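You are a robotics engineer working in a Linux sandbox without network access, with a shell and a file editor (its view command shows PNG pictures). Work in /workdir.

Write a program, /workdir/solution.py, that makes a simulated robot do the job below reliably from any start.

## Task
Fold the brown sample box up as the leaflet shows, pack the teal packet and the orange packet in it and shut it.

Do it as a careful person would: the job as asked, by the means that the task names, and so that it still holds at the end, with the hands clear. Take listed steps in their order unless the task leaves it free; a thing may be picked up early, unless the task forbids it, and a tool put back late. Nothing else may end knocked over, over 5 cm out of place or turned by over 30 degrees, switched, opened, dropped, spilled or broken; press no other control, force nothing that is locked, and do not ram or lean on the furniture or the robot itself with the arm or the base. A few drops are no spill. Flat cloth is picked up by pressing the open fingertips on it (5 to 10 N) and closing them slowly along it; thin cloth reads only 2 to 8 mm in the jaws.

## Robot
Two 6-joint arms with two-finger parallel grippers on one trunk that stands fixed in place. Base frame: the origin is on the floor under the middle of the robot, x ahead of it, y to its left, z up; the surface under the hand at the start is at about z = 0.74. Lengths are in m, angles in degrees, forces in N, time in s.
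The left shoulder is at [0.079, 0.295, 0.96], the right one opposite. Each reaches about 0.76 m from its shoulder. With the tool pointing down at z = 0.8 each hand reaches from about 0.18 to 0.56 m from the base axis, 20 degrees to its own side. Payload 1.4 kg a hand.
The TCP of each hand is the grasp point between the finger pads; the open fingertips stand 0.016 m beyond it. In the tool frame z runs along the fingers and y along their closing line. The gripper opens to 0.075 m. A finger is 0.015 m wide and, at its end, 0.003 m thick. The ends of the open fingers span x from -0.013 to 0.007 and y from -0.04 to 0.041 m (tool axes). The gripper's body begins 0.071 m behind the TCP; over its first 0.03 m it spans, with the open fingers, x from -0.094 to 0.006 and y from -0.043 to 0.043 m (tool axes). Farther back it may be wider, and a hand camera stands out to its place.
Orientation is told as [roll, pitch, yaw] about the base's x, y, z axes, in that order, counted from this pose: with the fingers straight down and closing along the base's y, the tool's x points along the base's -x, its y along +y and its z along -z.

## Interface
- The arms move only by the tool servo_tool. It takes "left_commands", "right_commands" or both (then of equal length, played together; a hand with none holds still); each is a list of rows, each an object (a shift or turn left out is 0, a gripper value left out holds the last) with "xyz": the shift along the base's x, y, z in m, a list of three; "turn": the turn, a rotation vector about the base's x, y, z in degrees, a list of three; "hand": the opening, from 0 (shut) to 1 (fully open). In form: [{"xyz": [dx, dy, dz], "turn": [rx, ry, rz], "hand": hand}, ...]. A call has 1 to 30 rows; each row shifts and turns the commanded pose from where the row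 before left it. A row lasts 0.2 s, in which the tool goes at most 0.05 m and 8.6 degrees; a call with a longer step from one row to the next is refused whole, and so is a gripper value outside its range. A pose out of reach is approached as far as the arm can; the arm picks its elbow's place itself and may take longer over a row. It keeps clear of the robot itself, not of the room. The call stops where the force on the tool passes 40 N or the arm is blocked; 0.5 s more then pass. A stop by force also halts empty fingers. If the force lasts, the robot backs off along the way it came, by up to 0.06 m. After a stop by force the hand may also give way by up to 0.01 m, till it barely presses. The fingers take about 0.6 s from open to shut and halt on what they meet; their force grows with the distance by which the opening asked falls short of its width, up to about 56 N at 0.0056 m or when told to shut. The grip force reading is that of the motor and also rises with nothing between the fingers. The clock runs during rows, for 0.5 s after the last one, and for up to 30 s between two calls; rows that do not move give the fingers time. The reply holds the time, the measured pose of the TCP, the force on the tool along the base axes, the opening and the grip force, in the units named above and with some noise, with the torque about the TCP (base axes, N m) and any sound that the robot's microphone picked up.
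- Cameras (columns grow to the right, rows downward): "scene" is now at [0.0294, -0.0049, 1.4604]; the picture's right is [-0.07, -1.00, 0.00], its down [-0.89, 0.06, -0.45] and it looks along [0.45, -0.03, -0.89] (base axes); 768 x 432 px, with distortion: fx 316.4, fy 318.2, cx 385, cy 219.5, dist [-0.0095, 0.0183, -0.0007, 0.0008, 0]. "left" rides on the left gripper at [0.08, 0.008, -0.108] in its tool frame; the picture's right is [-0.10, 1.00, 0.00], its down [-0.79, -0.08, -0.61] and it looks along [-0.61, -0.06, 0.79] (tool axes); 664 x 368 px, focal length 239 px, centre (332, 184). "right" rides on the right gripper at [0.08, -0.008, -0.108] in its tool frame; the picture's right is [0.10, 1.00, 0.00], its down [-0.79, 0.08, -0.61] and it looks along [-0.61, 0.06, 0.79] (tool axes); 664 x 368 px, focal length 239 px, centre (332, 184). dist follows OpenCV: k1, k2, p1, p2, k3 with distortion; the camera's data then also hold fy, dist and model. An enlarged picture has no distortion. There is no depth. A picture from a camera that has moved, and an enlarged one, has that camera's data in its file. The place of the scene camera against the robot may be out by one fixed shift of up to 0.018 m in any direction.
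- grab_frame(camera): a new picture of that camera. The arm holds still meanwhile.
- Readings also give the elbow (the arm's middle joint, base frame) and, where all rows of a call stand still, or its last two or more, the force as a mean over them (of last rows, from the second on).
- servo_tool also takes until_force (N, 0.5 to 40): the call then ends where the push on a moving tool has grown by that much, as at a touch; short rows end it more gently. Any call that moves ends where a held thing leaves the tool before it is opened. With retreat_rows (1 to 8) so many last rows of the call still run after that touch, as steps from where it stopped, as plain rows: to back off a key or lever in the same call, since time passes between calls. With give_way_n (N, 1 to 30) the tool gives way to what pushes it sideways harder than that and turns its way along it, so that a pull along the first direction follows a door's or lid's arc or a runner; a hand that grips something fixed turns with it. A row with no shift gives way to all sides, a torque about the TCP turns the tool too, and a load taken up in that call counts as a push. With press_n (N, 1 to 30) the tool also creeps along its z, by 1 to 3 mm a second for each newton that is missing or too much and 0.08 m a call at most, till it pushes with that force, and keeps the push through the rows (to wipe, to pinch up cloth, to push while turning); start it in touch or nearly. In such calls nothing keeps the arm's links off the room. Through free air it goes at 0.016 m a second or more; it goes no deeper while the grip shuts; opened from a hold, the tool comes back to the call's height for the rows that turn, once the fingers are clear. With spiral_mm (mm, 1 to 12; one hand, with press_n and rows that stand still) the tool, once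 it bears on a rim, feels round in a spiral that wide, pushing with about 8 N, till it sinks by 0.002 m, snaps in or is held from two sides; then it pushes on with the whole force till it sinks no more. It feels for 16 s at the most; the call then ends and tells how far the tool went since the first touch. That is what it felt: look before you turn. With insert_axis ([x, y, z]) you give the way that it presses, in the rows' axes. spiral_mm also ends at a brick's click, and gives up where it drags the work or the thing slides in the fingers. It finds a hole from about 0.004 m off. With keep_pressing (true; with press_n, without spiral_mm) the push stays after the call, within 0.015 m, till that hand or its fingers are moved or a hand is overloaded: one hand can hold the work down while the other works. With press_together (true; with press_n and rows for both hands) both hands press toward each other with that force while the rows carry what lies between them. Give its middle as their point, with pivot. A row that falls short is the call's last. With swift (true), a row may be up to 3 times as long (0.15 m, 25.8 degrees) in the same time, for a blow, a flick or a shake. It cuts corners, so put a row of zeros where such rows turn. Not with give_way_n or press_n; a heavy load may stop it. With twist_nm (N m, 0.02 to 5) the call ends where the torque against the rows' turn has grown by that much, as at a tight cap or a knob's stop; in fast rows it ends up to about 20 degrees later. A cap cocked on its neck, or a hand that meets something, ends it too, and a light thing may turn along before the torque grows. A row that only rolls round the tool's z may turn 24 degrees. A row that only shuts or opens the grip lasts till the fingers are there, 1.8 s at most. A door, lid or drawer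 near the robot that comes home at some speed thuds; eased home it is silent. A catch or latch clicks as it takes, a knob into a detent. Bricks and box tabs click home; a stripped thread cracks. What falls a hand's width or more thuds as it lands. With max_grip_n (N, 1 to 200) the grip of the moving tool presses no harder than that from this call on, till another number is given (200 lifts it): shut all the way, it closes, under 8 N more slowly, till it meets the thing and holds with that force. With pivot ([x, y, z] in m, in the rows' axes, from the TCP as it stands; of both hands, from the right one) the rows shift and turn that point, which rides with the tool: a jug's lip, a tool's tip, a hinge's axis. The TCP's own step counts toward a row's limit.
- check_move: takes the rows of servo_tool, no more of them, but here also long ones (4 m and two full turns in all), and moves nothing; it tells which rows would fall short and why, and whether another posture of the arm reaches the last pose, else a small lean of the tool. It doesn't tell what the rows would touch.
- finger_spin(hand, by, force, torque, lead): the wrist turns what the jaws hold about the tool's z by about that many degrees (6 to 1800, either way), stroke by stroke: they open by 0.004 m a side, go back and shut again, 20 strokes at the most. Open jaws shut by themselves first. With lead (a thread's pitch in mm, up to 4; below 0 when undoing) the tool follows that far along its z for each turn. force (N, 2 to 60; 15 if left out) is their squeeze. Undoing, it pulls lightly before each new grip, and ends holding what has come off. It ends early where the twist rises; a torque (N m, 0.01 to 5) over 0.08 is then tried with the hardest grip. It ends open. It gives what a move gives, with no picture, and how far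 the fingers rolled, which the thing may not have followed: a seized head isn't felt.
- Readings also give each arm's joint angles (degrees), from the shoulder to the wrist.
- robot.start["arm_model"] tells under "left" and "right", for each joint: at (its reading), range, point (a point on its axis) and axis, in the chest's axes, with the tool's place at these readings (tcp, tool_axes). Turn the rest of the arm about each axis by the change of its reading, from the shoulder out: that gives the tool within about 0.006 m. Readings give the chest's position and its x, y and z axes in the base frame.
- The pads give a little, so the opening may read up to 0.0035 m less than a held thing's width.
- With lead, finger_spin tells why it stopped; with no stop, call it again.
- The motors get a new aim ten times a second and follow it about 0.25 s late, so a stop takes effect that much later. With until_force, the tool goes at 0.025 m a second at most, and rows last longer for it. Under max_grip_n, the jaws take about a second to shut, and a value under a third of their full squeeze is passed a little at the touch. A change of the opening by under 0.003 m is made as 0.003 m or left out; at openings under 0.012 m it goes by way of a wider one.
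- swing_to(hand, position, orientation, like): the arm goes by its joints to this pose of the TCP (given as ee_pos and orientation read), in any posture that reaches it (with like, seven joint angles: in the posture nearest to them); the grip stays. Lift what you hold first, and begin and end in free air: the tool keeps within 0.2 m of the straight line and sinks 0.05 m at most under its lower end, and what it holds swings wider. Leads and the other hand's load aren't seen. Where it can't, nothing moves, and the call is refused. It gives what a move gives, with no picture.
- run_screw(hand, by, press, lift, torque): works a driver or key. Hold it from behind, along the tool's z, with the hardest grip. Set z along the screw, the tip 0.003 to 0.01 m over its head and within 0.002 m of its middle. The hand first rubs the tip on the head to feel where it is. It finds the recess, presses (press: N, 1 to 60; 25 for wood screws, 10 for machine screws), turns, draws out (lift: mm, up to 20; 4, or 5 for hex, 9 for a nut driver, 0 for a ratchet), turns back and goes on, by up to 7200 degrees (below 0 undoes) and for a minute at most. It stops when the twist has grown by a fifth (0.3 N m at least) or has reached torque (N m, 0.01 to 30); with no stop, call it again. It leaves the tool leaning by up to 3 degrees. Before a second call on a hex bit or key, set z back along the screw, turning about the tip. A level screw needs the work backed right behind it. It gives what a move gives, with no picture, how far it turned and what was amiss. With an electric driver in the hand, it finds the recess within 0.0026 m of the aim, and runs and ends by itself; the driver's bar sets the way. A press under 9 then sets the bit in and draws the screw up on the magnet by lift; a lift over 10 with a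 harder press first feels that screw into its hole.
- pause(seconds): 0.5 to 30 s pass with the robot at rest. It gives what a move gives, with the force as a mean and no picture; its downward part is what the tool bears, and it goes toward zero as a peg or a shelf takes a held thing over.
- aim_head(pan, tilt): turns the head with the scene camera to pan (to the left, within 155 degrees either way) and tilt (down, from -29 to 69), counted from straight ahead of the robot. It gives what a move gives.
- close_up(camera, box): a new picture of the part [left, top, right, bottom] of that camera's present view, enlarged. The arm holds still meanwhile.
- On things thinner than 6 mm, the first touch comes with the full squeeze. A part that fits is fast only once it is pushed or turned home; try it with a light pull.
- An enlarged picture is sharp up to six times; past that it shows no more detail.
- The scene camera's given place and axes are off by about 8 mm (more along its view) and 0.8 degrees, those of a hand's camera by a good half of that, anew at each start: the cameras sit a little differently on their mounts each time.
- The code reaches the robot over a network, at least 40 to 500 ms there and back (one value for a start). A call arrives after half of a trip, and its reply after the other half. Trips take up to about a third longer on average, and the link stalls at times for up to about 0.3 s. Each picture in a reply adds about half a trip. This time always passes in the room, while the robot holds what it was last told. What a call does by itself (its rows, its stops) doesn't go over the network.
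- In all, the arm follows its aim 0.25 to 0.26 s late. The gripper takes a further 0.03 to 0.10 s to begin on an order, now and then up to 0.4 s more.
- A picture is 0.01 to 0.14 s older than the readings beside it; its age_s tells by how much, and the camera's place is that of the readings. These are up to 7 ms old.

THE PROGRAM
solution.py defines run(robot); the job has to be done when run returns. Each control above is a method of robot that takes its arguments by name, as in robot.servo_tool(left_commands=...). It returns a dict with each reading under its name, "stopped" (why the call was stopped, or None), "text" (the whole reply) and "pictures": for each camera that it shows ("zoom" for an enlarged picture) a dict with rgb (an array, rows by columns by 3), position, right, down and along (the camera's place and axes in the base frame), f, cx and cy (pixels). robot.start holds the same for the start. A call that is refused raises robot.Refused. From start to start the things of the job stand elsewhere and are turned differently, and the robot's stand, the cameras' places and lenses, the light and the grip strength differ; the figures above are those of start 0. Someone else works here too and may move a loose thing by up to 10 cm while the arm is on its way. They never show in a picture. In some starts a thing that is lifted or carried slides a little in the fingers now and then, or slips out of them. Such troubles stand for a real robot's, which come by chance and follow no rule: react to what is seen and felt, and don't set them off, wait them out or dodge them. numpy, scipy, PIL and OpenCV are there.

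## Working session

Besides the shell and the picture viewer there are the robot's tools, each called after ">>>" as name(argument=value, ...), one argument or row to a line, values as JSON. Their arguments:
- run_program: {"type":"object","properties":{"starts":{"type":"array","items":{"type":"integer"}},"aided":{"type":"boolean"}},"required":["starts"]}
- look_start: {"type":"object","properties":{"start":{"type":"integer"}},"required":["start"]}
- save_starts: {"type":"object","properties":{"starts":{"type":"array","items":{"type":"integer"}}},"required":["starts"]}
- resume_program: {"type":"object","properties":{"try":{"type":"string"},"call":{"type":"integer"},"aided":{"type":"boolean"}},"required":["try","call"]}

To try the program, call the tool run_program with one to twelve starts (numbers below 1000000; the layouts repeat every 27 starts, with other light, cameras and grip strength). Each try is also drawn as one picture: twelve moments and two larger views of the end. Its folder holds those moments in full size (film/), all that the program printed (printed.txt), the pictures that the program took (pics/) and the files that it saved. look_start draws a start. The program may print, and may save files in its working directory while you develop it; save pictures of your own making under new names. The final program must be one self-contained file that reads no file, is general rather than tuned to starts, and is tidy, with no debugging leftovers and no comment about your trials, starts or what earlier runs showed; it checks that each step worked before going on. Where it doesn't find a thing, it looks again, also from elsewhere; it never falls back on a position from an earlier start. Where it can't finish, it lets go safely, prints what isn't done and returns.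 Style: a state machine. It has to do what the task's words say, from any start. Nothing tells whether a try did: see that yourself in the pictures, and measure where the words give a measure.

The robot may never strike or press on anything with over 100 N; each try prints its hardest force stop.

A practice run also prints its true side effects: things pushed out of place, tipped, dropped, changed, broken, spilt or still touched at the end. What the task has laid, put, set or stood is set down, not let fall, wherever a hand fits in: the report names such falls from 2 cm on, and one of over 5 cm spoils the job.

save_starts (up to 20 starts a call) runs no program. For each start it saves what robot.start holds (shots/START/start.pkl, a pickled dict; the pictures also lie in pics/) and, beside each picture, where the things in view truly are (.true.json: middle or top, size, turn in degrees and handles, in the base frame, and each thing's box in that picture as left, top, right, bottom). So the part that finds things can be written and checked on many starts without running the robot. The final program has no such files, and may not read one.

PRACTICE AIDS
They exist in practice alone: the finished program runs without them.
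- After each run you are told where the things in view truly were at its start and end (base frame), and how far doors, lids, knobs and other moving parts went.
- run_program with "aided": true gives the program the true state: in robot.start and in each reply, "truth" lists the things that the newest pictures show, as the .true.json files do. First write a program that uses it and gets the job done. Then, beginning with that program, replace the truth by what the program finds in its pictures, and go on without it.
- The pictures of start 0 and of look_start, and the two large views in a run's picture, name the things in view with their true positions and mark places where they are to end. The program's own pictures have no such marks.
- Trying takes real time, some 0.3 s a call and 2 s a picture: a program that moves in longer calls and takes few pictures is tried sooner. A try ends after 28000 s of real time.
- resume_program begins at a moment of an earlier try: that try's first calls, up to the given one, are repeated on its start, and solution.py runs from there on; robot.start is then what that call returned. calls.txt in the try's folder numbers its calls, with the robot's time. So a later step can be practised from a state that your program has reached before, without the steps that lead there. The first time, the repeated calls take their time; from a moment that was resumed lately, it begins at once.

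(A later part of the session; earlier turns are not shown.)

```bash
cd /workdir; cat src/d_vision.py src/e_find.py
```

```text
# ---------------------------------------------------------------- seeing

def edge_marks(spacing=7 * MM):
    """Points along the blank's edges: panel, place, direction, outward normal, hinge or -1."""
    marks = []

    def add(index, a, b, inside, hinge=-1, skip=()):
        length = np.linalg.norm(b - a)
        along = (b - a) / length
        out = np.cross(along, UP)
        out *= np.sign(out @ ((a + b) / 2 - inside))
        count = int(round(length / spacing))
        for k in range(count):
            p = a + (b - a) * (k + 0.5) / count
            if not any(child.covers((p + out * MM)[None])[0] for child in skip):
                marks.append((index, p, along, out, hinge))

    for index, (name, panel) in enumerate(PANELS.items()):
        children = [p for p in PANELS.values() if p.parent == name]
        middle = panel.outline.mean(0)
        for a, b in zip(panel.outline, panel.outline[1:]):
            if name != "base":
                add(index, a, b, middle, skip=children)
        if name != "base":
            add(index, panel.outline[-1], panel.outline[0], middle, index)
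    for slot in SLOTS:
        for a, b in ((slot[0], slot[1]), (slot[2], slot[3])):
            add(0, a, b, (a + b) - slot.mean(0))
    return [np.array(column) for column in zip(*marks)]


MARK_PANEL, MARK_PLACE, MARK_ALONG, MARK_OUT, MARK_HINGE = edge_marks()
MARK_PARENT = np.array([NAMES.index(PANELS[NAMES[i]].parent or "base") for i in MARK_PANEL])
MOVED_BY = np.array([[NAMES[i] in carried_by(name) for name in HINGES] for i in MARK_PANEL])


def step(x, at, width):
    return 0.5 + 0.5 * np.tanh((x - at) / width)


def tints(rgb, blur=0.8):
    """Log brightness, red over green and green over blue."""
    logs = np.log(cv2.GaussianBlur(np.float32(rgb), (0, 0), blur) + 4.0)
    return np.dstack([logs.mean(2), logs[..., 0] - logs[..., 1], logs[..., 1] - logs[..., 2]])


def grey_of(tint, guess):
    """The tint that grey things have in a picture, or the guess where it shows too few of them."""
    pixels = tint[::4, ::4].reshape(-1, 3)
    pixels = pixels[(pixels[:, 0] > np.percentile(pixels[:, 0], 90) - 0.9) & (pixels[:, 0] < 5.45), 1:]
    grey = np.array(guess)
    for reach in (0.22, 0.16, 0.12):
        near = pixels[np.linalg.norm(pixels - grey, axis=1) < reach]
        if len(near) < 0.08 * len(pixels):
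            return np.array(guess)
        grey = np.median(near, axis=0)
    return grey


class View:
    """A picture with its camera, whose axes are the picture's right, down and along."""

    def __init__(self, picture, grey=(0.0, 0.05)):
        self.rgb = np.asarray(picture["rgb"])
        given = np.column_stack([picture["right"], picture["down"], picture["along"]])
        self.place(Pose(picture["position"], Rotation.from_matrix(given).as_matrix()))
        self.f = np.array([picture["f"], picture.get("fy", picture["f"])], float)
        self.middle = np.array([picture["cx"], picture["cy"]], float) - 0.5
        self.size = np.array(self.rgb.shape[1::-1])
        if "dist" in picture:
            K = np.array([[self.f[0], 0, self.middle[0]], [0, self.f[1], self.middle[1]], [0, 0, 1]])
            self.rgb = cv2.undistort(self.rgb, K, np.array(picture["dist"], float))
        tint = tints(self.rgb)
        self.grey = grey_of(tint, grey)
        self.tint = tint - np.float32([0, *self.grey])
        red, yellow = cv2.GaussianBlur(self.tint[..., 1:], (0, 0), 0.8).transpose(2, 0, 1)
        self.card = np.float32(step(yellow, 0.2, 0.07) * step(red, 0.06, 0.05) * (1 - step(red, 0.6, 0.08)))
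        self.layers = np.dstack([self.tint, self.card])
        self.screen = np.full(self.card.shape, 9.0, np.float32)

    def place(self, camera):
        self.camera, self.position, self.R = camera, camera.p, camera.R

    def hide_behind(self, bodies):
        """Note what these convex bodies, each a set of points, cover."""
        seen = [self.project(body) for body in bodies]
        seen = [(pixels[depth > 0.01], depth[depth > 0.01].min()) for pixels, depth in seen if (depth > 0.01).sum() > 3]
        for pixels, depth in sorted(seen, key=lambda pair: -pair[1]):
            cv2.fillConvexPoly(self.screen, cv2.convexHull(np.int32(pixels)), float(depth))
        self.screen = cv2.erode(self.screen, np.ones((7, 7)))

    def project(self, points):
        local = (np.atleast_2d(points) - self.position) @ self.R
        depth = np.maximum(local[:, 2], 1e-3)
        return self.middle + self.f * local[:, :2] / depth[:, None], local[:, 2]

    def rays(self, pixels):
        pixels = np.atleast_2d(pixels)
        return np.column_stack([(pixels - self.middle) / self.f, np.ones(len(pixels))]) @ self.R.T

    def onto(self, pixels, height):
        rays = self.rays(pixels)
        return self.position + rays * ((height - self.position[2]) / rays[:, 2])[:, None]

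    def shows(self, pixels, rim=3):
        return ((pixels > rim) & (pixels < self.size - 1 - rim)).all(-1)

    def read(self, layer, pixels):
        flat = np.float32(np.clip(pixels, -9e3, 9e3)).reshape(len(pixels), -1, 2)
        values = cv2.remap(layer, flat[..., 0], flat[..., 1], cv2.INTER_LINEAR, borderMode=cv2.BORDER_REPLICATE)
        return values.reshape(pixels.shape[:-1] + layer.shape[2:])


def first_hits(frames, eye, rays, skip=None, rim=0.0):
    """How far along each ray (1 = its full length) it first meets a panel."""
    nearest = np.full(len(rays), np.inf)
    for index, name in enumerate(NAMES):
        frame = frames[name]
        start, way = (eye - frame.p) @ frame.R, rays @ frame.R
        reach = -start[2] / np.where(np.abs(way[:, 2]) < 1e-9, 1e-9, way[:, 2])
        hit = (reach > 0) & PANELS[name].covers(start + way * reach[:, None], rim)
        if skip is not None:
            hit &= (skip != index).all(0)
        nearest = np.where(hit, np.minimum(nearest, reach), nearest)
    return nearest


class Outline:
    """The edges of a carton that a view should show, with how each should look."""

    def __init__(self, carton, view, wanted=None):
        frames = carton.frames
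        R = np.array([frames[n].R for n in NAMES])[MARK_PANEL]
        shift = np.array([frames[n].p for n in NAMES])[MARK_PANEL]
        place = np.einsum("nij,nj->ni", R, MARK_PLACE) + shift
        bend = np.array([0.0] + [carton.angles[n] for n in HINGES])[MARK_PANEL]
        crease = MARK_HINGE >= 0
        pixels, depth = view.project(place)
        keep = view.shows(pixels) & (depth > 0.03) & (depth < view.read(view.screen, pixels))
        keep &= ~crease | (bend > 25)
        if wanted is not None:
            keep &= wanted
        ids = np.flatnonzero(keep)
        skip = np.array([MARK_PANEL[ids], np.where(crease[ids], MARK_PARENT[ids], -1)])
        lifted = place[ids] - view.position
        ids = ids[first_hits(frames, view.position, lifted, skip, 1.2 * MM) > 1 - 2.5 * MM / depth[ids]]

        R, place, pixels, crease = R[ids], place[ids], pixels[ids], crease[ids]
        along, out = np.einsum("nij,nj->ni", R, MARK_ALONG[ids]), np.einsum("nij,nj->ni", R, MARK_OUT[ids])
        sight = view.position - place
        face = R[:, :, 2] * np.sign((R[:, :, 2] * sight).sum(1))[:, None]
        tangent = view.project(place + along * MM)[0] - pixels
        scale = view.f[0] * MM / depth[ids]
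        self.length = np.linalg.norm(tangent, axis=1)
        tangent /= self.length[:, None] + 1e-9
        normal = tangent[:, ::-1] * [1, -1]

        def across(offset):
            return ((view.project(place + offset)[0] - pixels) * normal).sum(1)

        normal *= np.where(across(out * MM) < 0, -1, 1)[:, None]
        near, far = across(face * HALF), across(-face * HALF)
        beyond = view.rays(pixels + normal * (np.maximum(4 * scale, 3))[:, None])
        self.free = np.isinf(first_hits(frames, view.position, beyond, rim=MM))
        self.inner = np.where(crease & self.free, 1.5 * scale, near)
        self.outer = np.where(crease, self.inner, np.maximum(near, far))
        self.weight = np.where(crease & ~self.free, 0.4, 1.0) * np.minimum(self.length / scale * 1.5, 1)
        self.ids, self.place, self.pixels, self.depth = ids, place, pixels, depth[ids]
        self.tangent, self.normal, self.scale = tangent, normal, scale

    def likeness(self, view, offsets):
        """How much (0 to 1) the picture looks like each edge, when shifted across itself by the offsets."""
        def strip(shift):
            across = (offsets[None] + shift[:, None])[..., None, None] * self.normal[:, None, None]
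            sideways = np.array([-1.0, -0.5, 0.0, 0.5, 1.0])[:, None] * (self.tangent * np.minimum(
                2.5 * self.length, 6)[:, None])[:, None, None]
            return view.read(view.layers, self.pixels[:, None, None] + across + sideways).mean(2)

        def contrast(a, b):
            change = np.linalg.norm((a - b)[..., :3] * [1, 1.5, 1.5], axis=-1)
            return change ** 2 / (change ** 2 + 0.2 ** 2)

        inside, outside = strip(self.inner - 3), strip(self.outer + 3)
        edge = (contrast(strip(self.inner - 1), strip(self.inner + 1))
                + contrast(strip(self.outer - 1), strip(self.outer + 1))) / 2
        card = np.maximum(inside[..., 3], 0.15)
        return card * np.where(self.free[:, None], (0.15 + 0.85 * edge) * (1 - 0.85 * outside[..., 3]),
                               edge * (0.5 + 0.5 * outside[..., 3]))

    def pull(self, view, reach):
        """For each edge the shift (pixels) to its likeliest place within about reach, and the trust in it."""
        count = int(np.ceil(2.5 * reach / 0.75))
        offsets = np.arange(-count, count + 1) * 0.75
        like = self.likeness(view, offsets)
        shown = view.shows(self.pixels[:, None] + offsets[None, :, None] * self.normal[:, None])
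        odds = like ** 3 * shown * np.exp(-0.5 * (offsets / reach) ** 2)
        total = odds.sum(1) + 1e-9
        shift = odds @ offsets / total
        spread = odds @ offsets ** 2 / total - shift ** 2
        return shift, self.weight * total / (total + 0.1) * reach ** 2 / (reach ** 2 + spread)

    def slopes(self, view):
        """Pixels across each edge per metre that its point moves in the room."""
        local = (self.place - view.position) @ view.R
        g = self.normal * view.f / self.depth[:, None]
        return np.column_stack([g, -(g * local[:, :2]).sum(1) / self.depth]) @ view.R.T


def refine(carton, views, doubt, reaches=(8, 6, 4, 3, 2, 1.5, 1.5)):
    """Fit the carton's edges to the views.

    doubt gives the standard error of the first guess: "shift" (m) and "turn" (degrees) along
    the room's axes, and degrees under a crease's name. Returns the carton and the covariance left.
    """
    sigma = np.concatenate([np.broadcast_to(doubt.get("shift", 0.0), 3),
                            np.radians(np.broadcast_to(doubt.get("turn", 0.0), 3)),
                            np.radians([doubt.get(n, 0.0) for n in HINGES])]) + 1e-7
    first, state = carton, np.zeros(len(sigma))
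    for reach in reaches:
        H, g = np.diag(sigma ** -2.0), -state / sigma ** 2
        for view in views:
            outline = Outline(carton, view)
            if not len(outline.ids):
                continue
            shift, trust = outline.pull(view, reach)
            slope = outline.slopes(view)
            J = [slope, np.cross(outline.place - carton.pose.p, slope)]
            for k, name in enumerate(HINGES):
                pivot, axis = carton.hinge(name)
                way = np.cross(axis, outline.place - pivot)
                J.append(((way * slope).sum(1) * MOVED_BY[outline.ids, k])[:, None])
            J = np.hstack(J)
            weight = trust / (2.0 + 0.3 * reach ** 2)
            H += J.T @ (J * weight[:, None])
            g += J.T @ (shift * weight)
        state = state + np.linalg.solve(H, g)
        carton = Carton(Pose(first.pose.p + state[:3], twist(state[3:6]) @ first.pose.R),
                        {n: first.angles[n] + np.degrees(a) for n, a in zip(HINGES, state[6:])})
    return carton, np.linalg.inv(H)


def agreement(carton, views, slack=1.5, names=None):
    """The mean likeness of the edges that should show, and their number."""
    wanted = None if names is None else np.isin(MARK_PANEL, [NAMES.index(n) for n in names])
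    total = count = 0.0
    for view in views:
        outline = Outline(carton, view, wanted)
        if len(outline.ids):
            like = outline.likeness(view, np.linspace(-slack, slack, 1 + 2 * int(np.ceil(slack)))).max(1)
            total += like @ outline.weight
            count += outline.weight.sum()
    return total / (count + 1e-6), count



# ---------------------------------------------------------------- finding things

CELL = 4 * MM
MAP_X, MAP_Y = np.arange(0.0, 1.1, CELL), np.arange(-0.6, 0.7, CELL)
MAP = np.dstack([*np.meshgrid(MAP_X, MAP_Y, indexing="ij"), np.full((len(MAP_X), len(MAP_Y)), TABLE)])
PACKET = np.array([48, 75, 18]) * MM
PACKET_CORNERS = np.array(list(itertools.product((-0.5, 0.5), repeat=3))) * PACKET
PACKET_DOTS = np.array(list(itertools.product(*(steps(-h, h, 10 * MM) for h in PACKET / 2))))
COLOURS = ("teal", "orange")


def from_above(view, layer):
    """A layer of the view drawn on the map of the table's plane, and where the view shows that plane."""
    pixels = view.project(MAP.reshape(-1, 3))[0].reshape(*MAP.shape[:2], 2)
    return view.read(layer, pixels), view.shows(pixels) & (view.read(view.screen, pixels) > 5)


def blank_guesses(view):
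    """Flat cartons that match the brown of the view best, one for each way round."""
    card, shown = from_above(view, view.card)
    brown = np.float32((card - 0.5) * shown)
    reach, found = 76, []
    padded = cv2.copyMakeBorder(brown, *[reach] * 4, cv2.BORDER_CONSTANT)
    for yaw in range(0, 360, 4):
        shape = np.zeros((2 * reach + 1,) * 2, np.float32)
        for panel in PANELS.values():
            cells = (panel.outline @ turn(UP, yaw).T)[:, 1::-1] / CELL + reach
            cv2.fillPoly(shape, [np.int32(np.round(cells))], 1.0)
        match = cv2.matchTemplate(padded, 2 * shape - cv2.dilate(shape, np.ones((11, 11))), cv2.TM_CCORR)
        cell = np.unravel_index(match.argmax(), match.shape)
        found.append((match[cell], yaw, cell))
    best = max(found)
    other = max(f for f in found if abs(wrap(f[1] - best[1])) > 90)
    return [Carton.lying(*MAP[cell][:2], yaw) for _, yaw, cell in (best, other)]


def table_corner(view, carton):
    """The x of the table's front edge and the y of its right edge, from where its light top ends."""
    light = from_above(view, view.tint[..., 0])[0]
    middle = carton.at(0, 0)

    def edge(strip, places, low, high):
        rise = np.percentile(strip[4:] - strip[:-4], 60, axis=1)
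        rise = np.where((places[2:-2] > low) & (places[2:-2] < high), np.maximum(rise, 0), 0)
        near = np.abs(np.arange(len(rise)) - rise.argmax()) < 5
        return np.average(places[2:-2][near], weights=rise[near] ** 2 + 1e-9)

    right = edge(light[(MAP_X > 0.32) & (MAP_X < 0.5)].T, MAP_Y, middle[1] - 0.45, middle[1])
    front = edge(light[:, (MAP_Y > right) & (MAP_Y < 0.3)], MAP_X, 0.1, middle[0])
    return front, right


def other_things(view, corner, known):
    """Points on all that stands on the table besides the known bodies, taken as half as tall as it looks long."""
    tint, shown = from_above(view, view.tint)
    light = np.uint8(np.clip(tint[..., 0] * 45, 0, 255))
    odd = np.abs(np.float32(light) - cv2.medianBlur(light, 31)) > 0.33 * 45
    odd |= np.linalg.norm(tint[..., 1:], axis=2) > 0.3
    covered = np.zeros(odd.shape, np.uint8)
    for body in known:
        flat = view.onto(view.project(body)[0], TABLE)
        cv2.fillConvexPoly(covered, cv2.convexHull(np.int32((flat - MAP[0, 0])[:, 1::-1] / CELL)), 1)
    odd &= shown & (cv2.dilate(covered, np.ones((9, 9))) == 0)
    odd &= (MAP[..., 0] > corner[0] + 0.03) & (MAP[..., 1] > corner[1] + 0.02)
    odd = cv2.morphologyEx(np.uint8(odd), cv2.MORPH_CLOSE, np.ones((9, 9)))
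    points = [np.zeros((0, 3))]
    for contour in cv2.findContours(odd, cv2.RETR_EXTERNAL, cv2.CHAIN_APPROX_NONE)[0]:
        rim = MAP[contour[::3, 0, 1], contour[::3, 0, 0]]
        if cv2.contourArea(contour) > 20:
            away = np.linalg.norm((rim - view.position)[:, :2], axis=1)
            height = np.clip(np.ptp(rim[:, 0]) * (view.position[2] - TABLE) / away.min() / 2, 0.04, 0.35)
            points += [rim[away < away.min() + 0.15] + z * UP for z in steps(0.01, height, 0.025)]
    points = np.vstack(points)
    return points[points[:, 0] < 0.9]


def packet_mask(view, colour):
    red, yellow = view.tint[..., 1], view.tint[..., 2]
    mask = (red < -0.4) & (np.abs(yellow) < 0.2) if colour == "teal" else (red > 0.47) & (yellow > 0.4)
    return cv2.medianBlur(np.uint8(mask & (view.screen > 5)), 3)


def find_packet(view, colour, floor=TABLE):
    """The pose of a packet that lies flat at that height, from the outline of its colour, or None."""
    mask = cv2.morphologyEx(packet_mask(view, colour), cv2.MORPH_CLOSE, np.ones((5, 5)))
    ways = np.array([toward(a)[:2] for a in range(0, 360, 10)])
    best = (2.0 * MM, None)
    for contour in cv2.findContours(mask, cv2.RETR_EXTERNAL, cv2.CHAIN_APPROX_NONE)[0]:
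        rim = np.float64(contour[:, 0])
        flat = view.onto(rim, floor + PACKET[2])
        area = cv2.contourArea(cv2.convexHull(np.float32(flat[:, :2]))) / (PACKET[0] * PACKET[1])
        if not 0.6 < area < 2.2 or not view.shows(rim, 1).all():
            continue
        extent = (rim @ ways.T).max(0) + 0.5
        scale = view.project(flat.mean(0))[1][0] / view.f[0]

        def lying(x):
            return Pose([x[0], x[1], floor + PACKET[2] / 2], turn(UP, x[2]))

        def misfit(x):
            return ((view.project(lying(x)(PACKET_CORNERS))[0] @ ways.T).max(0) - extent) * scale - x[3]

        for yaw in (0, 60, 120):
            fit = least_squares(misfit, [*flat.mean(0)[:2], yaw, 0], x_scale=[MM, MM, 1, MM], loss="soft_l1", f_scale=MM)
            error = np.abs(fit.fun).mean() + max(0.0, abs(fit.x[3]) - 2 * MM - scale) / 2
            if error < best[0]:
                best = (error, lying(fit.x))
    return best[1]
```

```bash
cd /workdir; cat src/f_rig.py src/g_plan.py
```

```text
# ---------------------------------------------------------------- keeping clear

TRUNK = np.array([[x, y, z] for x in (-0.1, 0.145) for y in (-0.36, 0.36) for z in (0.86, 0.9)])
TRUNK_FRONT = 0.165
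ROOMY = 0.02
ELBOW_ROOM = 0.012
NOTHING = np.zeros((0, 3))


class Obstacles:
    """The table, the robot's trunk, a cloud of points on the things and one on the other arm."""

    def __init__(self, corner, points=NOTHING, rival=NOTHING):
        self.corner, self.points, self.rival = corner, points, rival

    def plus(self, *clouds):
        return Obstacles(self.corner, np.vstack([self.points, *clouds]), self.rival)

    def beside(self, arm, postures, opening):
        """With that arm in each of these postures."""
        bodies = [body for joints in postures for body in arm.bodies(joints, opening)]
        return Obstacles(self.corner, self.points, np.vstack([self.rival, *bodies]))

    def above_table(self, points):
        return np.max([points[:, 2] - TABLE, self.corner[0] - points[:, 0], self.corner[1] - points[:, 1]], axis=0)

    def gaps(self, arm, joints, opening):
        """How far the fingers, and the rest of the arm, keep clear."""
        pose, links = arm.pose_of(joints), arm.links(joints)
        skin = hand_skin(pose, opening)
        fixed = np.minimum(self.above_table(skin), skin[:, 0] - TRUNK_FRONT)
        count = 2 * len(FINGER_SKIN)
        beyond = np.minimum(self.above_table(links), (links - TRUNK[-1])[:, ::2].max(1)) - LINK_RADII
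        found = [(fixed[:count].min(), min(fixed[count:].min(), beyond.min()))]
        for points, room in ((self.points, 0.0), (self.rival, ELBOW_ROOM)):
            fingers, body = hand_gaps(pose, opening, points)
            found.append((fingers - room, min(body, (cdist(points, links) - LINK_RADII).min(initial=1.0)) - room))
        return np.min(found, axis=0)

    def gap(self, arm, joints, opening):
        return min(self.gaps(arm, joints, opening))


def route(arm, goal, obstacles, opening):
    """A path of joints from where the arm is to the goal that keeps clear of the obstacles."""
    ends = [(arm.pose_of(q), obstacles.gap(arm, q, opening)) for q in (arm.wanted, goal)]
    rng = np.random.default_rng(0)

    def clear(joints):
        pose = arm.pose_of(joints)
        needed = min(ROOMY, *(gap - 2 * MM + 0.15 * max(0.0, pose.apart(end)[0] - 0.01) for end, gap in ends))
        return obstacles.gap(arm, joints, opening) > needed

    def above(pose, joints, daring):
        lifted = arm.joints_for(pose.back(rng.uniform(0, 0.08)) + UP * rng.uniform(0, 0.14)
                                + rng.normal(0, 0.08 * daring, 3))
        if spare(lifted) < 2:
            lifted = joints - [0, rng.uniform(4, 25), 0, 0, 0, 0]
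        return np.clip(lifted + rng.normal(0, 8 * daring, 6), LOWEST + 2, HIGHEST - 2)

    found = []
    for attempt in range(600):
        stations = [arm.wanted, goal]
        if attempt:
            stations[1:1] = [above(pose, q, min(1.0, attempt / 200)) for (pose, _), q in zip(ends, stations)]
        if attempt > 30 and attempt % 2:
            stations.insert(2, np.clip((stations[1] + stations[2]) / 2 + rng.normal([0, -20, 0, 0, 0, 0], 15),
                                       LOWEST + 2, HIGHEST - 2))
        path = np.vstack([steps(a, b, 1.5)[1:] for a, b in zip(stations, stations[1:])])
        if all(clear(q) for q in rng.permutation(path)):
            found.append(path)
            if not attempt or len(found) == 3:
                break
    if not found:
        raise Trouble(f"no free way for the {arm.name} arm")
    return min(found, key=len)


# ---------------------------------------------------------------- driving the robot

class Rig:
    """The robot with its two arms and three cameras, in true coordinates."""

    def __init__(self, robot):
        self.robot = robot
        self.left, self.right = self.arms = Arm("left", robot.start), Arm("right", robot.start)
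        self.head_mount = Pose()
        self.greys = {}
        self.clicks = 0

    def other(self, arm):
        return self.left if arm is self.right else self.right

    def call(self, name, **arguments):
        try:
            reply = getattr(self.robot, name)(**arguments)
        except self.robot.Refused as refusal:
            raise Trouble(f"{name} was refused: {refusal}") from None
        if "left_ee_pos" in reply:
            for arm in self.arms:
                arm.take(reply)
        self.clicks += sum(line.count("click") for line in reply["text"].splitlines() if line.startswith("heard"))
        return reply

    def play(self, rows, **options):
        """Run each arm's rows together."""
        count = max(map(len, rows.values()))
        rows = {arm: own + [{"xyz": [0, 0, 0]}] * (count - len(own)) for arm, own in rows.items()}
        for first in range(0, count, 30):
            reply = self.call("servo_tool", **options,
                              **{arm.name + "_commands": own[first:first + 30] for arm, own in rows.items()})
            if reply["stopped"] or "out of reach" in reply["text"]:
                for arm in self.arms:
                    if arm in rows:
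                        arm.forget_aim()
                    elif reply["stopped"]:
                        arm.aim = arm.read
                        self.call("servo_tool", **{arm.name + "_commands": arm.rows_to(arm.wanted)})
                why = reply["stopped"] or "out of reach"
                raise (Slipped if "held thing" in why else Trouble)(f"a move was cut short ({why})")

    def drive(self, paths, pace=1.0, openings=None):
        """Lead each arm along its path of joints, all ending together; pace 1 is about 0.15 m a second."""
        paths = {arm: np.vstack([arm.wanted, path]) for arm, path in paths.items()}
        lengths = {}
        for arm, path in paths.items():
            poses = [arm.pose_of(q) for q in path]
            strides = np.array([a.apart(b) for a, b in zip(poses, poses[1:])]) / [0.03, 6.0]
            strides = np.maximum(strides.max(1), np.abs(np.diff(path, axis=0)).max(1) / 7)
            lengths[arm] = np.cumsum([0, *(strides + 1e-6)])
        count = math.ceil(max(length[-1] for length in lengths.values()) / pace)
        rows = {}
        for arm, path in paths.items():
            marks = np.linspace(0, lengths[arm][-1], count + 1)[1:]
            stations = np.column_stack([np.interp(marks, lengths[arm], joint) for joint in path.T])
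            rows[arm] = [row for q in stations for row in arm.rows_to(q)]
            if openings and openings.get(arm, arm.opening) != arm.opening:
                widths = steps(arm.opening, openings[arm], 6 * MM)
                for row, width in zip(np.linspace(0, len(rows[arm]) - 1, len(widths)).astype(int), widths):
                    rows[arm][row]["hand"] = width / WIDE
                arm.opening = openings[arm]
        self.play(rows)

    def follow(self, arm, poses, pace=0.5, opening=None):
        """Lead the tool in straight lines through the poses."""
        self.drive({arm: arm.path_through(poses)}, pace, None if opening is None else {arm: opening})

    def together(self, keys, pace=0.25):
        """Lead each tool straight to its pose and opening, even if something leaves the fingers."""
        with suppress(Slipped):
            self.drive({arm: arm.path_through([pose]) for arm, (pose, _) in keys.items()}, pace,
                       {arm: opening for arm, (_, opening) in keys.items()})

    def settle(self, arm, within=1.0 * MM):
        """Take out what the arm, in free air, has fallen short of its goal."""
        for _ in range(4):
            distance, angle = arm.pose.apart(arm.goal)
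            if distance < within and angle < 700 * within:
                break
            arm.learn_lag()
            self.play({arm: arm.rows_to(arm.wanted)})

    def insist(self, arm, pose, way=-UP, most=0.03):
        """Get as far as a pose in that direction against what resists, by aiming at most so far beyond it."""
        lead = 0.0
        for _ in range(6):
            with suppress(Slipped):
                self.follow(arm, [pose + lead * way], 0.25)
                short = (pose.p - arm.pose.p) @ way
                if short < 2 * MM or lead >= most:
                    break
                lead = min(most, lead + min(1.5 * short, 0.012))

    def grip(self, arm, opening, **options):
        arm.opening = opening
        self.play({arm: [{"hand": opening / WIDE}, {"xyz": [0, 0, 0]}]}, **options)

    def wait(self, seconds):
        for part in np.diff(steps(0, seconds, 30)):
            self.call("pause", seconds=float(part))

    def swing(self, arm, joints):
        """Go by the robot's own joint move, which also sets what the motors are told."""
        pose = arm.chain(joints)[3]
        orientation = Rotation.from_matrix(pose.R @ np.diag([-1.0, 1.0, -1.0])).as_euler("xyz", degrees=True)
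        self.call("swing_to", hand=arm.name, position=pose.p.tolist(), orientation=orientation.tolist())
        arm.aim, arm.wanted, arm.way = pose, joints, np.zeros(6)

    def view(self, camera, box=None):
        """A new picture with its camera put in its true place."""
        if box is None:
            picture = self.call("grab_frame", camera=camera)["pictures"][camera]
        else:
            picture = self.call("close_up", camera=camera, box=[int(v) for v in box])["pictures"]["zoom"]
        view = View(picture, self.greys.get(camera, (0.0, 0.05)))
        self.greys.setdefault(camera, view.grey)
        view.arm = next((arm for arm in self.arms if arm.name == camera), None)
        view.given = view.arm.read.inverse() @ view.camera if view.arm else view.camera
        view.joints = view.arm.joints if view.arm else None
        view.place(self.camera_of(view))
        own = len(FINGER) * 2 + 1
        view.hide_behind([TRUNK] + [body for arm in self.arms
                                    for body in arm.bodies(arm.joints, arm.width)[:own if arm is view.arm else None]])
        return view

    def camera_of(self, view):
        if view.arm is None:
            return view.given @ self.head_mount
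        return view.arm.pose_of(view.joints) @ view.given @ view.arm.mount


class Calibration:
    """Finds the errors of the joints' readings and of the cameras' mounts from views of the blank lying still."""

    ARM_DOUBT = [1.0, 2.0, 2.0, 3.0, 3.0, 3.0] + [0.004] * 3 + [0.01] * 3
    DOUBT = np.array(2 * ARM_DOUBT + [0.009] * 3 + [0.012] * 3 + [0.05, 0.05, 10.0])
    SLACK = np.diag([0.7 * MM] * 3 + [0.003] * 3) ** 2

    def __init__(self, rig, carton):
        self.rig, self.first, self.carton = rig, carton, carton
        self.state = np.zeros(len(self.DOUBT))
        self.sightings = {}

    def put(self, state):
        values = state * self.DOUBT
        for arm, own in zip(self.rig.arms, (values[:12], values[12:24])):
            arm.errors, arm.mount = own[:6], Pose(own[6:9], twist(own[9:]))
        self.rig.head_mount = Pose(values[24:27], twist(values[27:30]))
        return Pose(self.first.pose.p + [*values[30:32], 0], turn(UP, values[32]) @ self.first.pose.R)

    def misfit(self, state):
        blank, misses = self.put(state), []
        for view, (camera, seen, weight) in self.sightings.items():
            expected = camera @ self.rig.camera_of(view).inverse() @ blank
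            miss = weight @ np.concatenate([expected.p - seen.p, cv2.Rodrigues(expected.R @ seen.R.T)[0][:, 0]])
            misses.append(miss / (1 + miss @ miss / 40) ** 0.35)
        return np.concatenate([state, *misses])

    def sight(self, view, reaches):
        """Fit the blank in one view; tells whether it was found there."""
        view.place(self.rig.camera_of(view))
        fits = [refine(self.carton, [view], {"shift": 0.02, "turn": 5}, r) for r in (reaches, (4, 3, 2, 1.5, 1.5))]
        (match, count), (seen, covariance) = max(((agreement(fit[0], [view]), fit) for fit in fits), key=lambda f: f[0])
        self.sightings.pop(view, None)
        if match > 0.2 and count > 25:
            weight = np.linalg.cholesky(np.linalg.inv(covariance[:6, :6] + self.SLACK)).T
            self.sightings[view] = view.camera, seen.pose, weight
        return view in self.sightings

    def solve(self):
        self.state = least_squares(self.misfit, self.state, method="lm", xtol=1e-4, ftol=1e-5).x
        self.carton = Carton(self.put(self.state))


# ---------------------------------------------------------------- choosing grips

PINCHED = 3 * MM
AJAR = 34 * MM
RUN_UP = 0.045
HOVER = 12


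class Pinch:
    """The fingers on both faces of a panel, with their tips out (mm) from its crease and along it from its middle.

    They point at the crease but for the lean (degrees); flip tells which way round the hand is.
    """

    def __init__(self, arm, name, out, along, lean, flip):
        panel = PANELS[name]
        self.arm, self.name, self.choice = arm, name, (out, int(along), int(lean), flip)
        pointing = panel.axis * math.sin(math.radians(lean)) - panel.outward * math.cos(math.radians(lean))
        self.local = tips_at(panel.pivot + (panel.outward * out + panel.axis * along) * MM, axes(pointing, flip * UP))

    def on(self, carton):
        return carton.frames[self.name] @ self.local

    def entry(self, standing, first):
        """The pose for the first carton, shifted so that the panel, as it stands, lies midway between the fingers."""
        pose = self.on(first)
        return pose + pose.R[:, 1] * (pose.R[:, 1] @ (self.on(standing).p - pose.p))

    def sweep(self, standing, plan):
        """The joints by which the arm takes this pinch and leads the carton through the plan."""
        poses = [self.entry(standing, plan[0]).back(RUN_UP)] + [self.on(carton) for carton in through(plan, 25)]
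        return [joints for joints in map(self.arm.joints_for, poses) if joints is not None]

    def clear_of(self, carton):
        """The points of the carton that these fingers must not touch."""
        flat = [n for n in carried_by(self.name) if n == self.name or abs(carton.angles[n]) < 12]
        return carton.dots([n for n in NAMES if n not in flat])


def pinches(arm, name, outs, alongs, leans):
    return [Pinch(arm, name, *choice) for choice in itertools.product(outs, alongs, leans, (1, -1))]


class Stroke:
    """A way for the fingertips over a thing.

    Each key holds their x, y and z (mm) in its frame, their tilt about its x (degrees) and their opening (mm).
    """

    def __init__(self, arm, keys, R):
        self.arm, self.keys, self.R = arm, keys, R

    def on(self, frame):
        return [(frame @ tips_at(np.array([x, y, z]) * MM, turn(ACROSS, tilt) @ self.R), opening * MM)
                for x, y, z, tilt, opening in self.keys]

    def sweep(self, frame):
        return [self.arm.joints_for(pose) for pose, _ in self.on(frame)[::1 + len(self.keys) // 8]]

    def rate(self, frame, obstacles, floor=0.0):
        return ease(self.arm, [(pose, opening, obstacles) for pose, opening in self.on(frame)], floor)


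def strokes(arms, keys, leans=(0, -15, 15, -30, 30)):
    """The stroke with the fingers closing along the thing's y, by either hand, either way round and leaning sideways."""
    return [Stroke(arm, keys, turn(ALONG, lean) @ axes(-UP, flip * ALONG))
            for lean in leans for arm in arms for flip in (1, -1)]


def downward(leans):
    """Tool axes all round that lean so many degrees from straight down."""
    return [turn(toward(way), lean) @ axes(-UP, toward(spin))
            for lean in leans for way in range(0, 360 if lean else 1, 45) for spin in range(0, 360, 45)]


def pins(arms, spots, shift=(0, 0), leans=(0, 15, 28)):
    """The ways down onto one of the spots (mm) with shut fingers, and up again after a shift."""
    return [Stroke(arm, [(x, y, z + HOVER, 0, 0), (x + shift[0], y + shift[1], z + 30, 0, 0)], R)
            for R in downward(leans) for arm in arms for x, y, z in spots]


def ease(arm, stages, floor=-9.0):
    """How safely (1 or more is ample, 0 is at a limit) the arm passes stages of pose, opening and obstacles.

    The rating is given up once it falls under the floor.
    """
    score, path = 2.0, []
    for pose, _, _ in stages:
        path.append(arm.joints_for(pose))
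        score = min(score, spare(path[-1]) / 8)
        if score <= floor:
            return score
    for joints, (_, opening, obstacles) in zip(path, stages):
        fingers, body = obstacles.gaps(arm, joints, opening)
        score = min(score, (fingers - HALF) / 0.004, (body - HALF) / 0.012)
        if score <= floor:
            break
    return score


def easiest(options, rate, enough=1.2):
    """The first option rated as enough, or else the best one, with its rating."""
    best, top = None, -1.0
    for option in options:
        score = rate(option, top)
        if score > top:
            best, top = option, score
            if top >= enough:
                break
    return best, top


def best_pinch(options, cartons, obstacles, standing=None, enough=1.2):
    """The easiest pinch that leads the carton through these states, after being taken on the standing one."""
    cartons = through(cartons, 9)
    checked = [*cartons[-1:0:-3], cartons[0]]
    during = [obstacles.plus(options[0].clear_of(carton)) for carton in checked]
    before = standing and obstacles.plus(standing.dots())
    released = cartons[-1].bent({options[0].name: min(cartons[-1].angles[options[0].name], 100)})

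    def rate(pinch, floor):
        score = min(2.0, 0.5 + spare(pinch.arm.joints_for(pinch.on(released).back(RUN_UP))) / 8)
        for carton in checked + cartons:
            score = min(score, spare(pinch.arm.joints_for(pinch.on(carton))) / 8)
            if score <= floor:
                return score
        stages = [(pinch.on(carton), PINCHED, rest) for carton, rest in zip(checked, during)]
        if standing:
            entry = pinch.entry(standing, cartons[0])
            stages += [(entry.back(way), AJAR, before) for way in (0, RUN_UP / 2, RUN_UP)]
        return min(score, ease(pinch.arm, stages, floor))

    return easiest(options, rate, enough)


def best_stroke(options, frame, obstacles, enough=1.2):
    return easiest(options, lambda stroke, floor: stroke.rate(frame, obstacles, floor), enough)


def best_team(leads, helps, frame, around, spared=(NOTHING, NOTHING)):
    """The easiest two strokes for the two hands at once, each clear of its own points, and their rating."""
    helpers = {}

    def rate(stroke, floor):
        score = stroke.rate(frame, around.plus(spared[0]), floor)
        if score > max(floor, 0.0):
            rest = around.plus(spared[1]).beside(stroke.arm, stroke.sweep(frame), stroke.keys[0][4] * MM)
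            helpers[stroke], room = best_stroke([other for other in helps if other.arm is not stroke.arm], frame, rest)
            score = min(score, room)
        return score

    lead, score = easiest(leads, rate, 0.9)
    return lead, helpers.get(lead), score
```

```bash
cd /workdir; cat src/h_work.py
```

```text
# ---------------------------------------------------------------- skills

CAMERA_IN_TOOL = np.array([0.08, 0.0, -0.108])
SIGHT_IN_TOOL = unit([-0.3, 0.0, 0.95])
PARKED = np.array([45.0, 10.0, 95.0, 74.0, 0.0, 5.0])
LEAN_ON = 8 * MM
PRESS_ON = 14 * MM
GENTLY = 0.12
SLIP = 1.1
FEASIBLE = 0.15
SQUARE_FIRST = [0, -15, 15, -30, 30, -45, 45]
KEPT_SHARE = [0, 15, 60], [0.5, 0.565, 0.6]


class Bench:
    """What is known of the table and the things on it, and the skills that work with them."""

    def __init__(self, robot):
        self.rig = Rig(robot)
        self.left, self.right = self.rig.arms
        self.rng = np.random.default_rng(0)
        self.carton = None
        self.corner = (0.0, -1.0)
        self.things = np.zeros((0, 3))
        self.packets = {}
        self.held = {}
        self.unsure = {}
        self.overview = None

    def surroundings(self, arm=None, but=None):
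        """All but the carton and the packet named; the other arm counts if this one is given."""
        clouds = [pose(PACKET_DOTS) for colour, pose in self.packets.items() if colour != but]
        found = Obstacles(self.corner, self.things).plus(*clouds)
        other = self.rig.other(arm)
        return found.beside(other, [other.joints], other.width) if arm else found

    def obstacles(self, arm):
        return self.surroundings(arm).plus(self.carton.dots())

    def travel(self, arm, goal, opening=None, obstacles=None):
        """Go through free air to a pose or to joints."""
        joints = arm.joints_for(goal) if isinstance(goal, Pose) else goal
        if spare(joints) < 0:
            raise Trouble(f"the {arm.name} arm cannot reach there")
        opening = arm.opening if opening is None else opening
        path = route(arm, joints, obstacles or self.obstacles(arm), max(opening, arm.opening))
        self.rig.drive({arm: path}, openings={arm: opening})

    def park(self, arm):
        self.travel(arm, PARKED * [arm.side, 1, 1, 1, 1, arm.side], WIDE)

    def lookouts(self, arm, target, obstacles, gap, count, far=0.27):
        """Joints from which the hand's camera has the target in plain sight."""
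        found = []
        for _ in range(200 * count):
            R = axes(turn(toward(self.rng.uniform(0, 360)), self.rng.uniform(0, 60)) @ -UP,
                     toward(self.rng.uniform(0, 360)))
            joints = arm.joints_for(Pose(target - R @ (SIGHT_IN_TOOL * self.rng.uniform(0.18, far) + CAMERA_IN_TOOL), R))
            if spare(joints) > 6 and (R @ SIGHT_IN_TOOL)[2] < -0.55 and obstacles.gap(arm, joints, WIDE) > gap:
                found.append(joints)
                if len(found) == count:
                    break
        return found

    def stand_by(self, arm):
        """Take the hand to its own side of the carton, where its camera looks at it."""
        middle = self.carton.at(0, 0, 25)
        options = self.lookouts(arm, middle, self.obstacles(arm), 0.03, 60, far=0.33)

        def cost(joints):
            beside = (arm.side * (hand_skin(arm.pose_of(joints), WIDE) - middle)[:, 1]).min()
            return 3000 * max(0.0, 0.12 - beside) + np.abs(joints - arm.wanted).max()

        if options:
            self.travel(arm, min(options, key=cost), WIDE)
        else:
            self.park(arm)

    def close_view(self, points):
        """An enlarged picture of these points from the scene camera."""
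        pixels = self.overview.project(points)[0]
        middle, size = (pixels.max(0) + pixels.min(0)) / 2, self.overview.size
        half = min(max(((np.ptp(pixels, axis=0) + 30) / size).max(), 0.2), 1.0) * size / 2
        middle = np.clip(middle, half, size - half)
        return self.rig.view("scene", [*(middle - half), *(middle + half)])

    def look(self, **doubt):
        """Measure the carton anew."""
        views = [self.close_view(self.carton.corners())] + [self.rig.view(arm.name) for arm in self.rig.arms]
        self.carton = self.measure(views, doubt)
        self.unsure = {}

    def measure(self, views, doubt):
        return refine(self.carton, views, {"shift": (0.02, 0.02, 0), "turn": (0, 0, 8), **doubt}, (16, 10, 6, 4, 3, 2, 1.5))[0]

    def make_way(self, arm, postures):
        """Take the other hand, if it is idle, out of the way of these postures."""
        other = self.rig.other(arm)
        swept = Obstacles(self.corner).beside(arm, postures, AJAR)
        if other not in self.held and swept.gap(other, other.joints, other.width) < 0.05:
            self.park(other)

    def take(self, pinch, plan, **doubt):
        """Close the fingers on the panel, after a last look; returns the plan fitted to where the carton lies."""
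        arm, expected = pinch.arm, self.carton
        self.make_way(arm, pinch.sweep(self.carton, plan))
        self.travel(arm, pinch.entry(self.carton, plan[0]).back(RUN_UP), AJAR)
        self.look(**{pinch.name: 6, **doubt})
        plan = [carton.moved(self.carton.laid().pose @ expected.laid().pose.inverse()) for carton in plan]
        pose = pinch.entry(self.carton, plan[0])
        self.rig.follow(arm, [pose.back(RUN_UP)])
        self.rig.settle(arm, 2 * MM)
        self.rig.follow(arm, [pose])
        self.rig.settle(arm)
        self.held[arm] = pinch
        self.rig.grip(arm, 0.0, max_grip_n=200)
        if not 1 * MM < arm.width < 5 * MM:
            raise Trouble(f"the {arm.name} fingers did not close on the {pinch.name}")
        self.carton = plan[0]
        return plan

    def grasp(self, options, plan):
        """Take the pinch, out of these, that best leads the carton through the plan."""
        pinch, score = best_pinch(options, plan, self.surroundings(), self.carton)
        if score < FEASIBLE:
            raise Trouble(f"the {options[0].arm.name} hand has no good grip on the {options[0].name}")
        return self.take(pinch, plan)

    def lead(self, arm, *cartons, press=LEAN_ON, pace=0.6):
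        """Bring the carton by the pinched panel through these states, leaning on the table."""
        states = through([self.carton, *cartons], 8)
        self.rig.follow(arm, [self.held[arm].on(carton) + -press * UP for carton in states], pace)
        self.carton = states[-1]

    def let_go(self, *arms):
        for arm in arms:
            if arm in self.held:
                if self.held.pop(arm):
                    self.rig.grip(arm, AJAR)
                self.rig.follow(arm, [Pose(arm.pose.p, arm.goal.R).back(RUN_UP)])

    def overbend(self, arm, plan, most, dwell, press=LEAN_ON):
        """Hold the pinched panel well past its place, as far as there is room, so that it springs back to there."""
        pinch, last = self.held[arm], plan[-1]
        for angle in np.arange(last.angles[pinch.name], most + 1, 2):
            if best_pinch([pinch], [plan[-1], last.bent({pinch.name: angle})], self.surroundings(arm))[1] < 0.05:
                break
            last = last.bent({pinch.name: angle})
        self.unsure = {pinch.name: 40}
        self.lead(arm, *plan[1:], last, press=press)
        if dwell:
            self.rig.wait(dwell)
        rest = last.angles[pinch.name] * np.interp(dwell, *KEPT_SHARE)
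        self.lead(arm, last.bent({pinch.name: rest + 11}), press=press)
        self.lead(arm, self.carton.laid(), press=0)
        self.let_go(arm)
        self.carton = self.carton.bent({pinch.name: rest})
        self.look(**{pinch.name: 8})

    def carry(self, goal):
        """Bring the carton by a side wall to that place, with as many grips as it takes."""
        walls = [pinches(arm, name, [23], [0, -25, 25], SQUARE_FIRST)
                 for arm in (self.right, self.left) for name in SIDES if self.carton.angles[name] > 30]
        for _ in range(5):
            ways = [(options, between(self.carton, Carton(goal.pose, self.carton.angles), share))
                    for share in (1.0, 0.7, 0.4) for options in walls]
            way, _ = easiest(ways, lambda way, _: best_pinch(*way, self.surroundings(), self.carton, 0.6)[1], 0.6)
            options, plan = way or ways[-1]
            arm = options[0].arm
            self.lead(arm, *self.grasp(options, plan)[1:], press=2 * MM)
            self.let_go(arm)
            self.look()
            distance, angle = self.carton.pose.apart(goal.pose)
            if distance < 0.025 and angle < 8:
                return
        raise Trouble("the carton could not be brought into place")

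    def best_place(self, rate, yaws):
        """The nearest place on the table where the carton is rated well even if it lies a little askew."""
        rest = cKDTree(self.surroundings().points)

        def rating(place, floor):
            score = (place.dots().mean(0)[:2] - self.corner - 0.02).min() / 0.02
            if score > floor:
                swept = np.vstack([carton.dots()[::3] for carton in between(self.carton, place, size=15)[1:]])
                score = min(score, rest.query(swept, distance_upper_bound=0.05)[0].min() / 0.02)
            for askew in (-3, 3):
                if score > max(floor, 0.0):
                    score = min(score, rate(place.moved(Pose.about(place.pose.p, UP, askew))))
            return score

        stations = itertools.product((0.38, 0.42, 0.46), self.corner[1] + steps(0.08, 0.28, 0.041), yaws)
        places = sorted((Carton.lying(*place, self.carton.angles) for place in stations),
                        key=lambda place: np.dot(place.pose.apart(self.carton.pose), [500, 1]))
        return easiest(places, rating, 0.8)

    def arrange(self, rate, yaws=range(-210, -59, 15)):
        """See that the carton lies where the next step is rated well enough."""
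        for wanted in (0.65, 0.4, FEASIBLE):
            here = rate(self.carton)
            if here >= wanted:
                return
            place, score = self.best_place(rate, yaws)
            if score > max(here + 0.1, FEASIBLE):
                self.carry(place)
        if rate(self.carton) < FEASIBLE:
            raise Trouble("there is no place for the carton that suits the next step")

    def prepare(self, ways, **where):
        """Arrange the carton for one of the ways, each some pinches and what gives their plan, and take hold.

        Returns the arm and the plan.
        """
        def best(carton):
            return easiest(ways, lambda way, _: best_pinch(way[0], way[1](carton), self.surroundings(), carton, 0.9)[1], 0.9)

        self.arrange(lambda carton: best(carton)[1], **where)
        options, plan_for = best(self.carton)[0] or ways[0]
        return options[0].arm, self.grasp(options, plan_for(self.carton))

    def team_up(self, team, **where):
        """Arrange the carton for the two strokes that team picks on it, and return them."""
        self.arrange(lambda carton: team(carton)[2], **where)
        return team(self.carton)[:2]

    def begin(self, stroke, frame):
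        """Bring the hand to the start of a stroke."""
        self.make_way(stroke.arm, stroke.sweep(frame))
        self.travel(stroke.arm, *stroke.on(frame)[0])
        self.held[stroke.arm] = None

    def pin(self, stroke, frame, press=PRESS_ON):
        """From the start of a pin's stroke, press on the thing."""
        arm, (pose, _) = stroke.arm, stroke.on(frame)[0]
        self.rig.follow(arm, [pose])
        self.rig.settle(arm, 2 * MM)
        self.rig.follow(arm, [pose + -(HOVER * MM + press) * UP], GENTLY)

    def slide(self, arms, frame, spots, shift, obstacles, press=PRESS_ON):
        """Push a flat thing along the table under the fingertips of one of the arms, which is returned."""
        stroke, score = best_stroke(pins(arms, spots, shift @ frame.R / MM, (0, 15, 28, 42, 55)), frame, obstacles)
        if score < FEASIBLE:
            raise Trouble("a thing that has to be moved is out of reach")
        self.begin(stroke, frame)
        self.pin(stroke, frame, press)
        self.rig.follow(stroke.arm, [stroke.arm.goal + SLIP * shift], 0.3)
        self.let_go(stroke.arm)
        return stroke.arm
```

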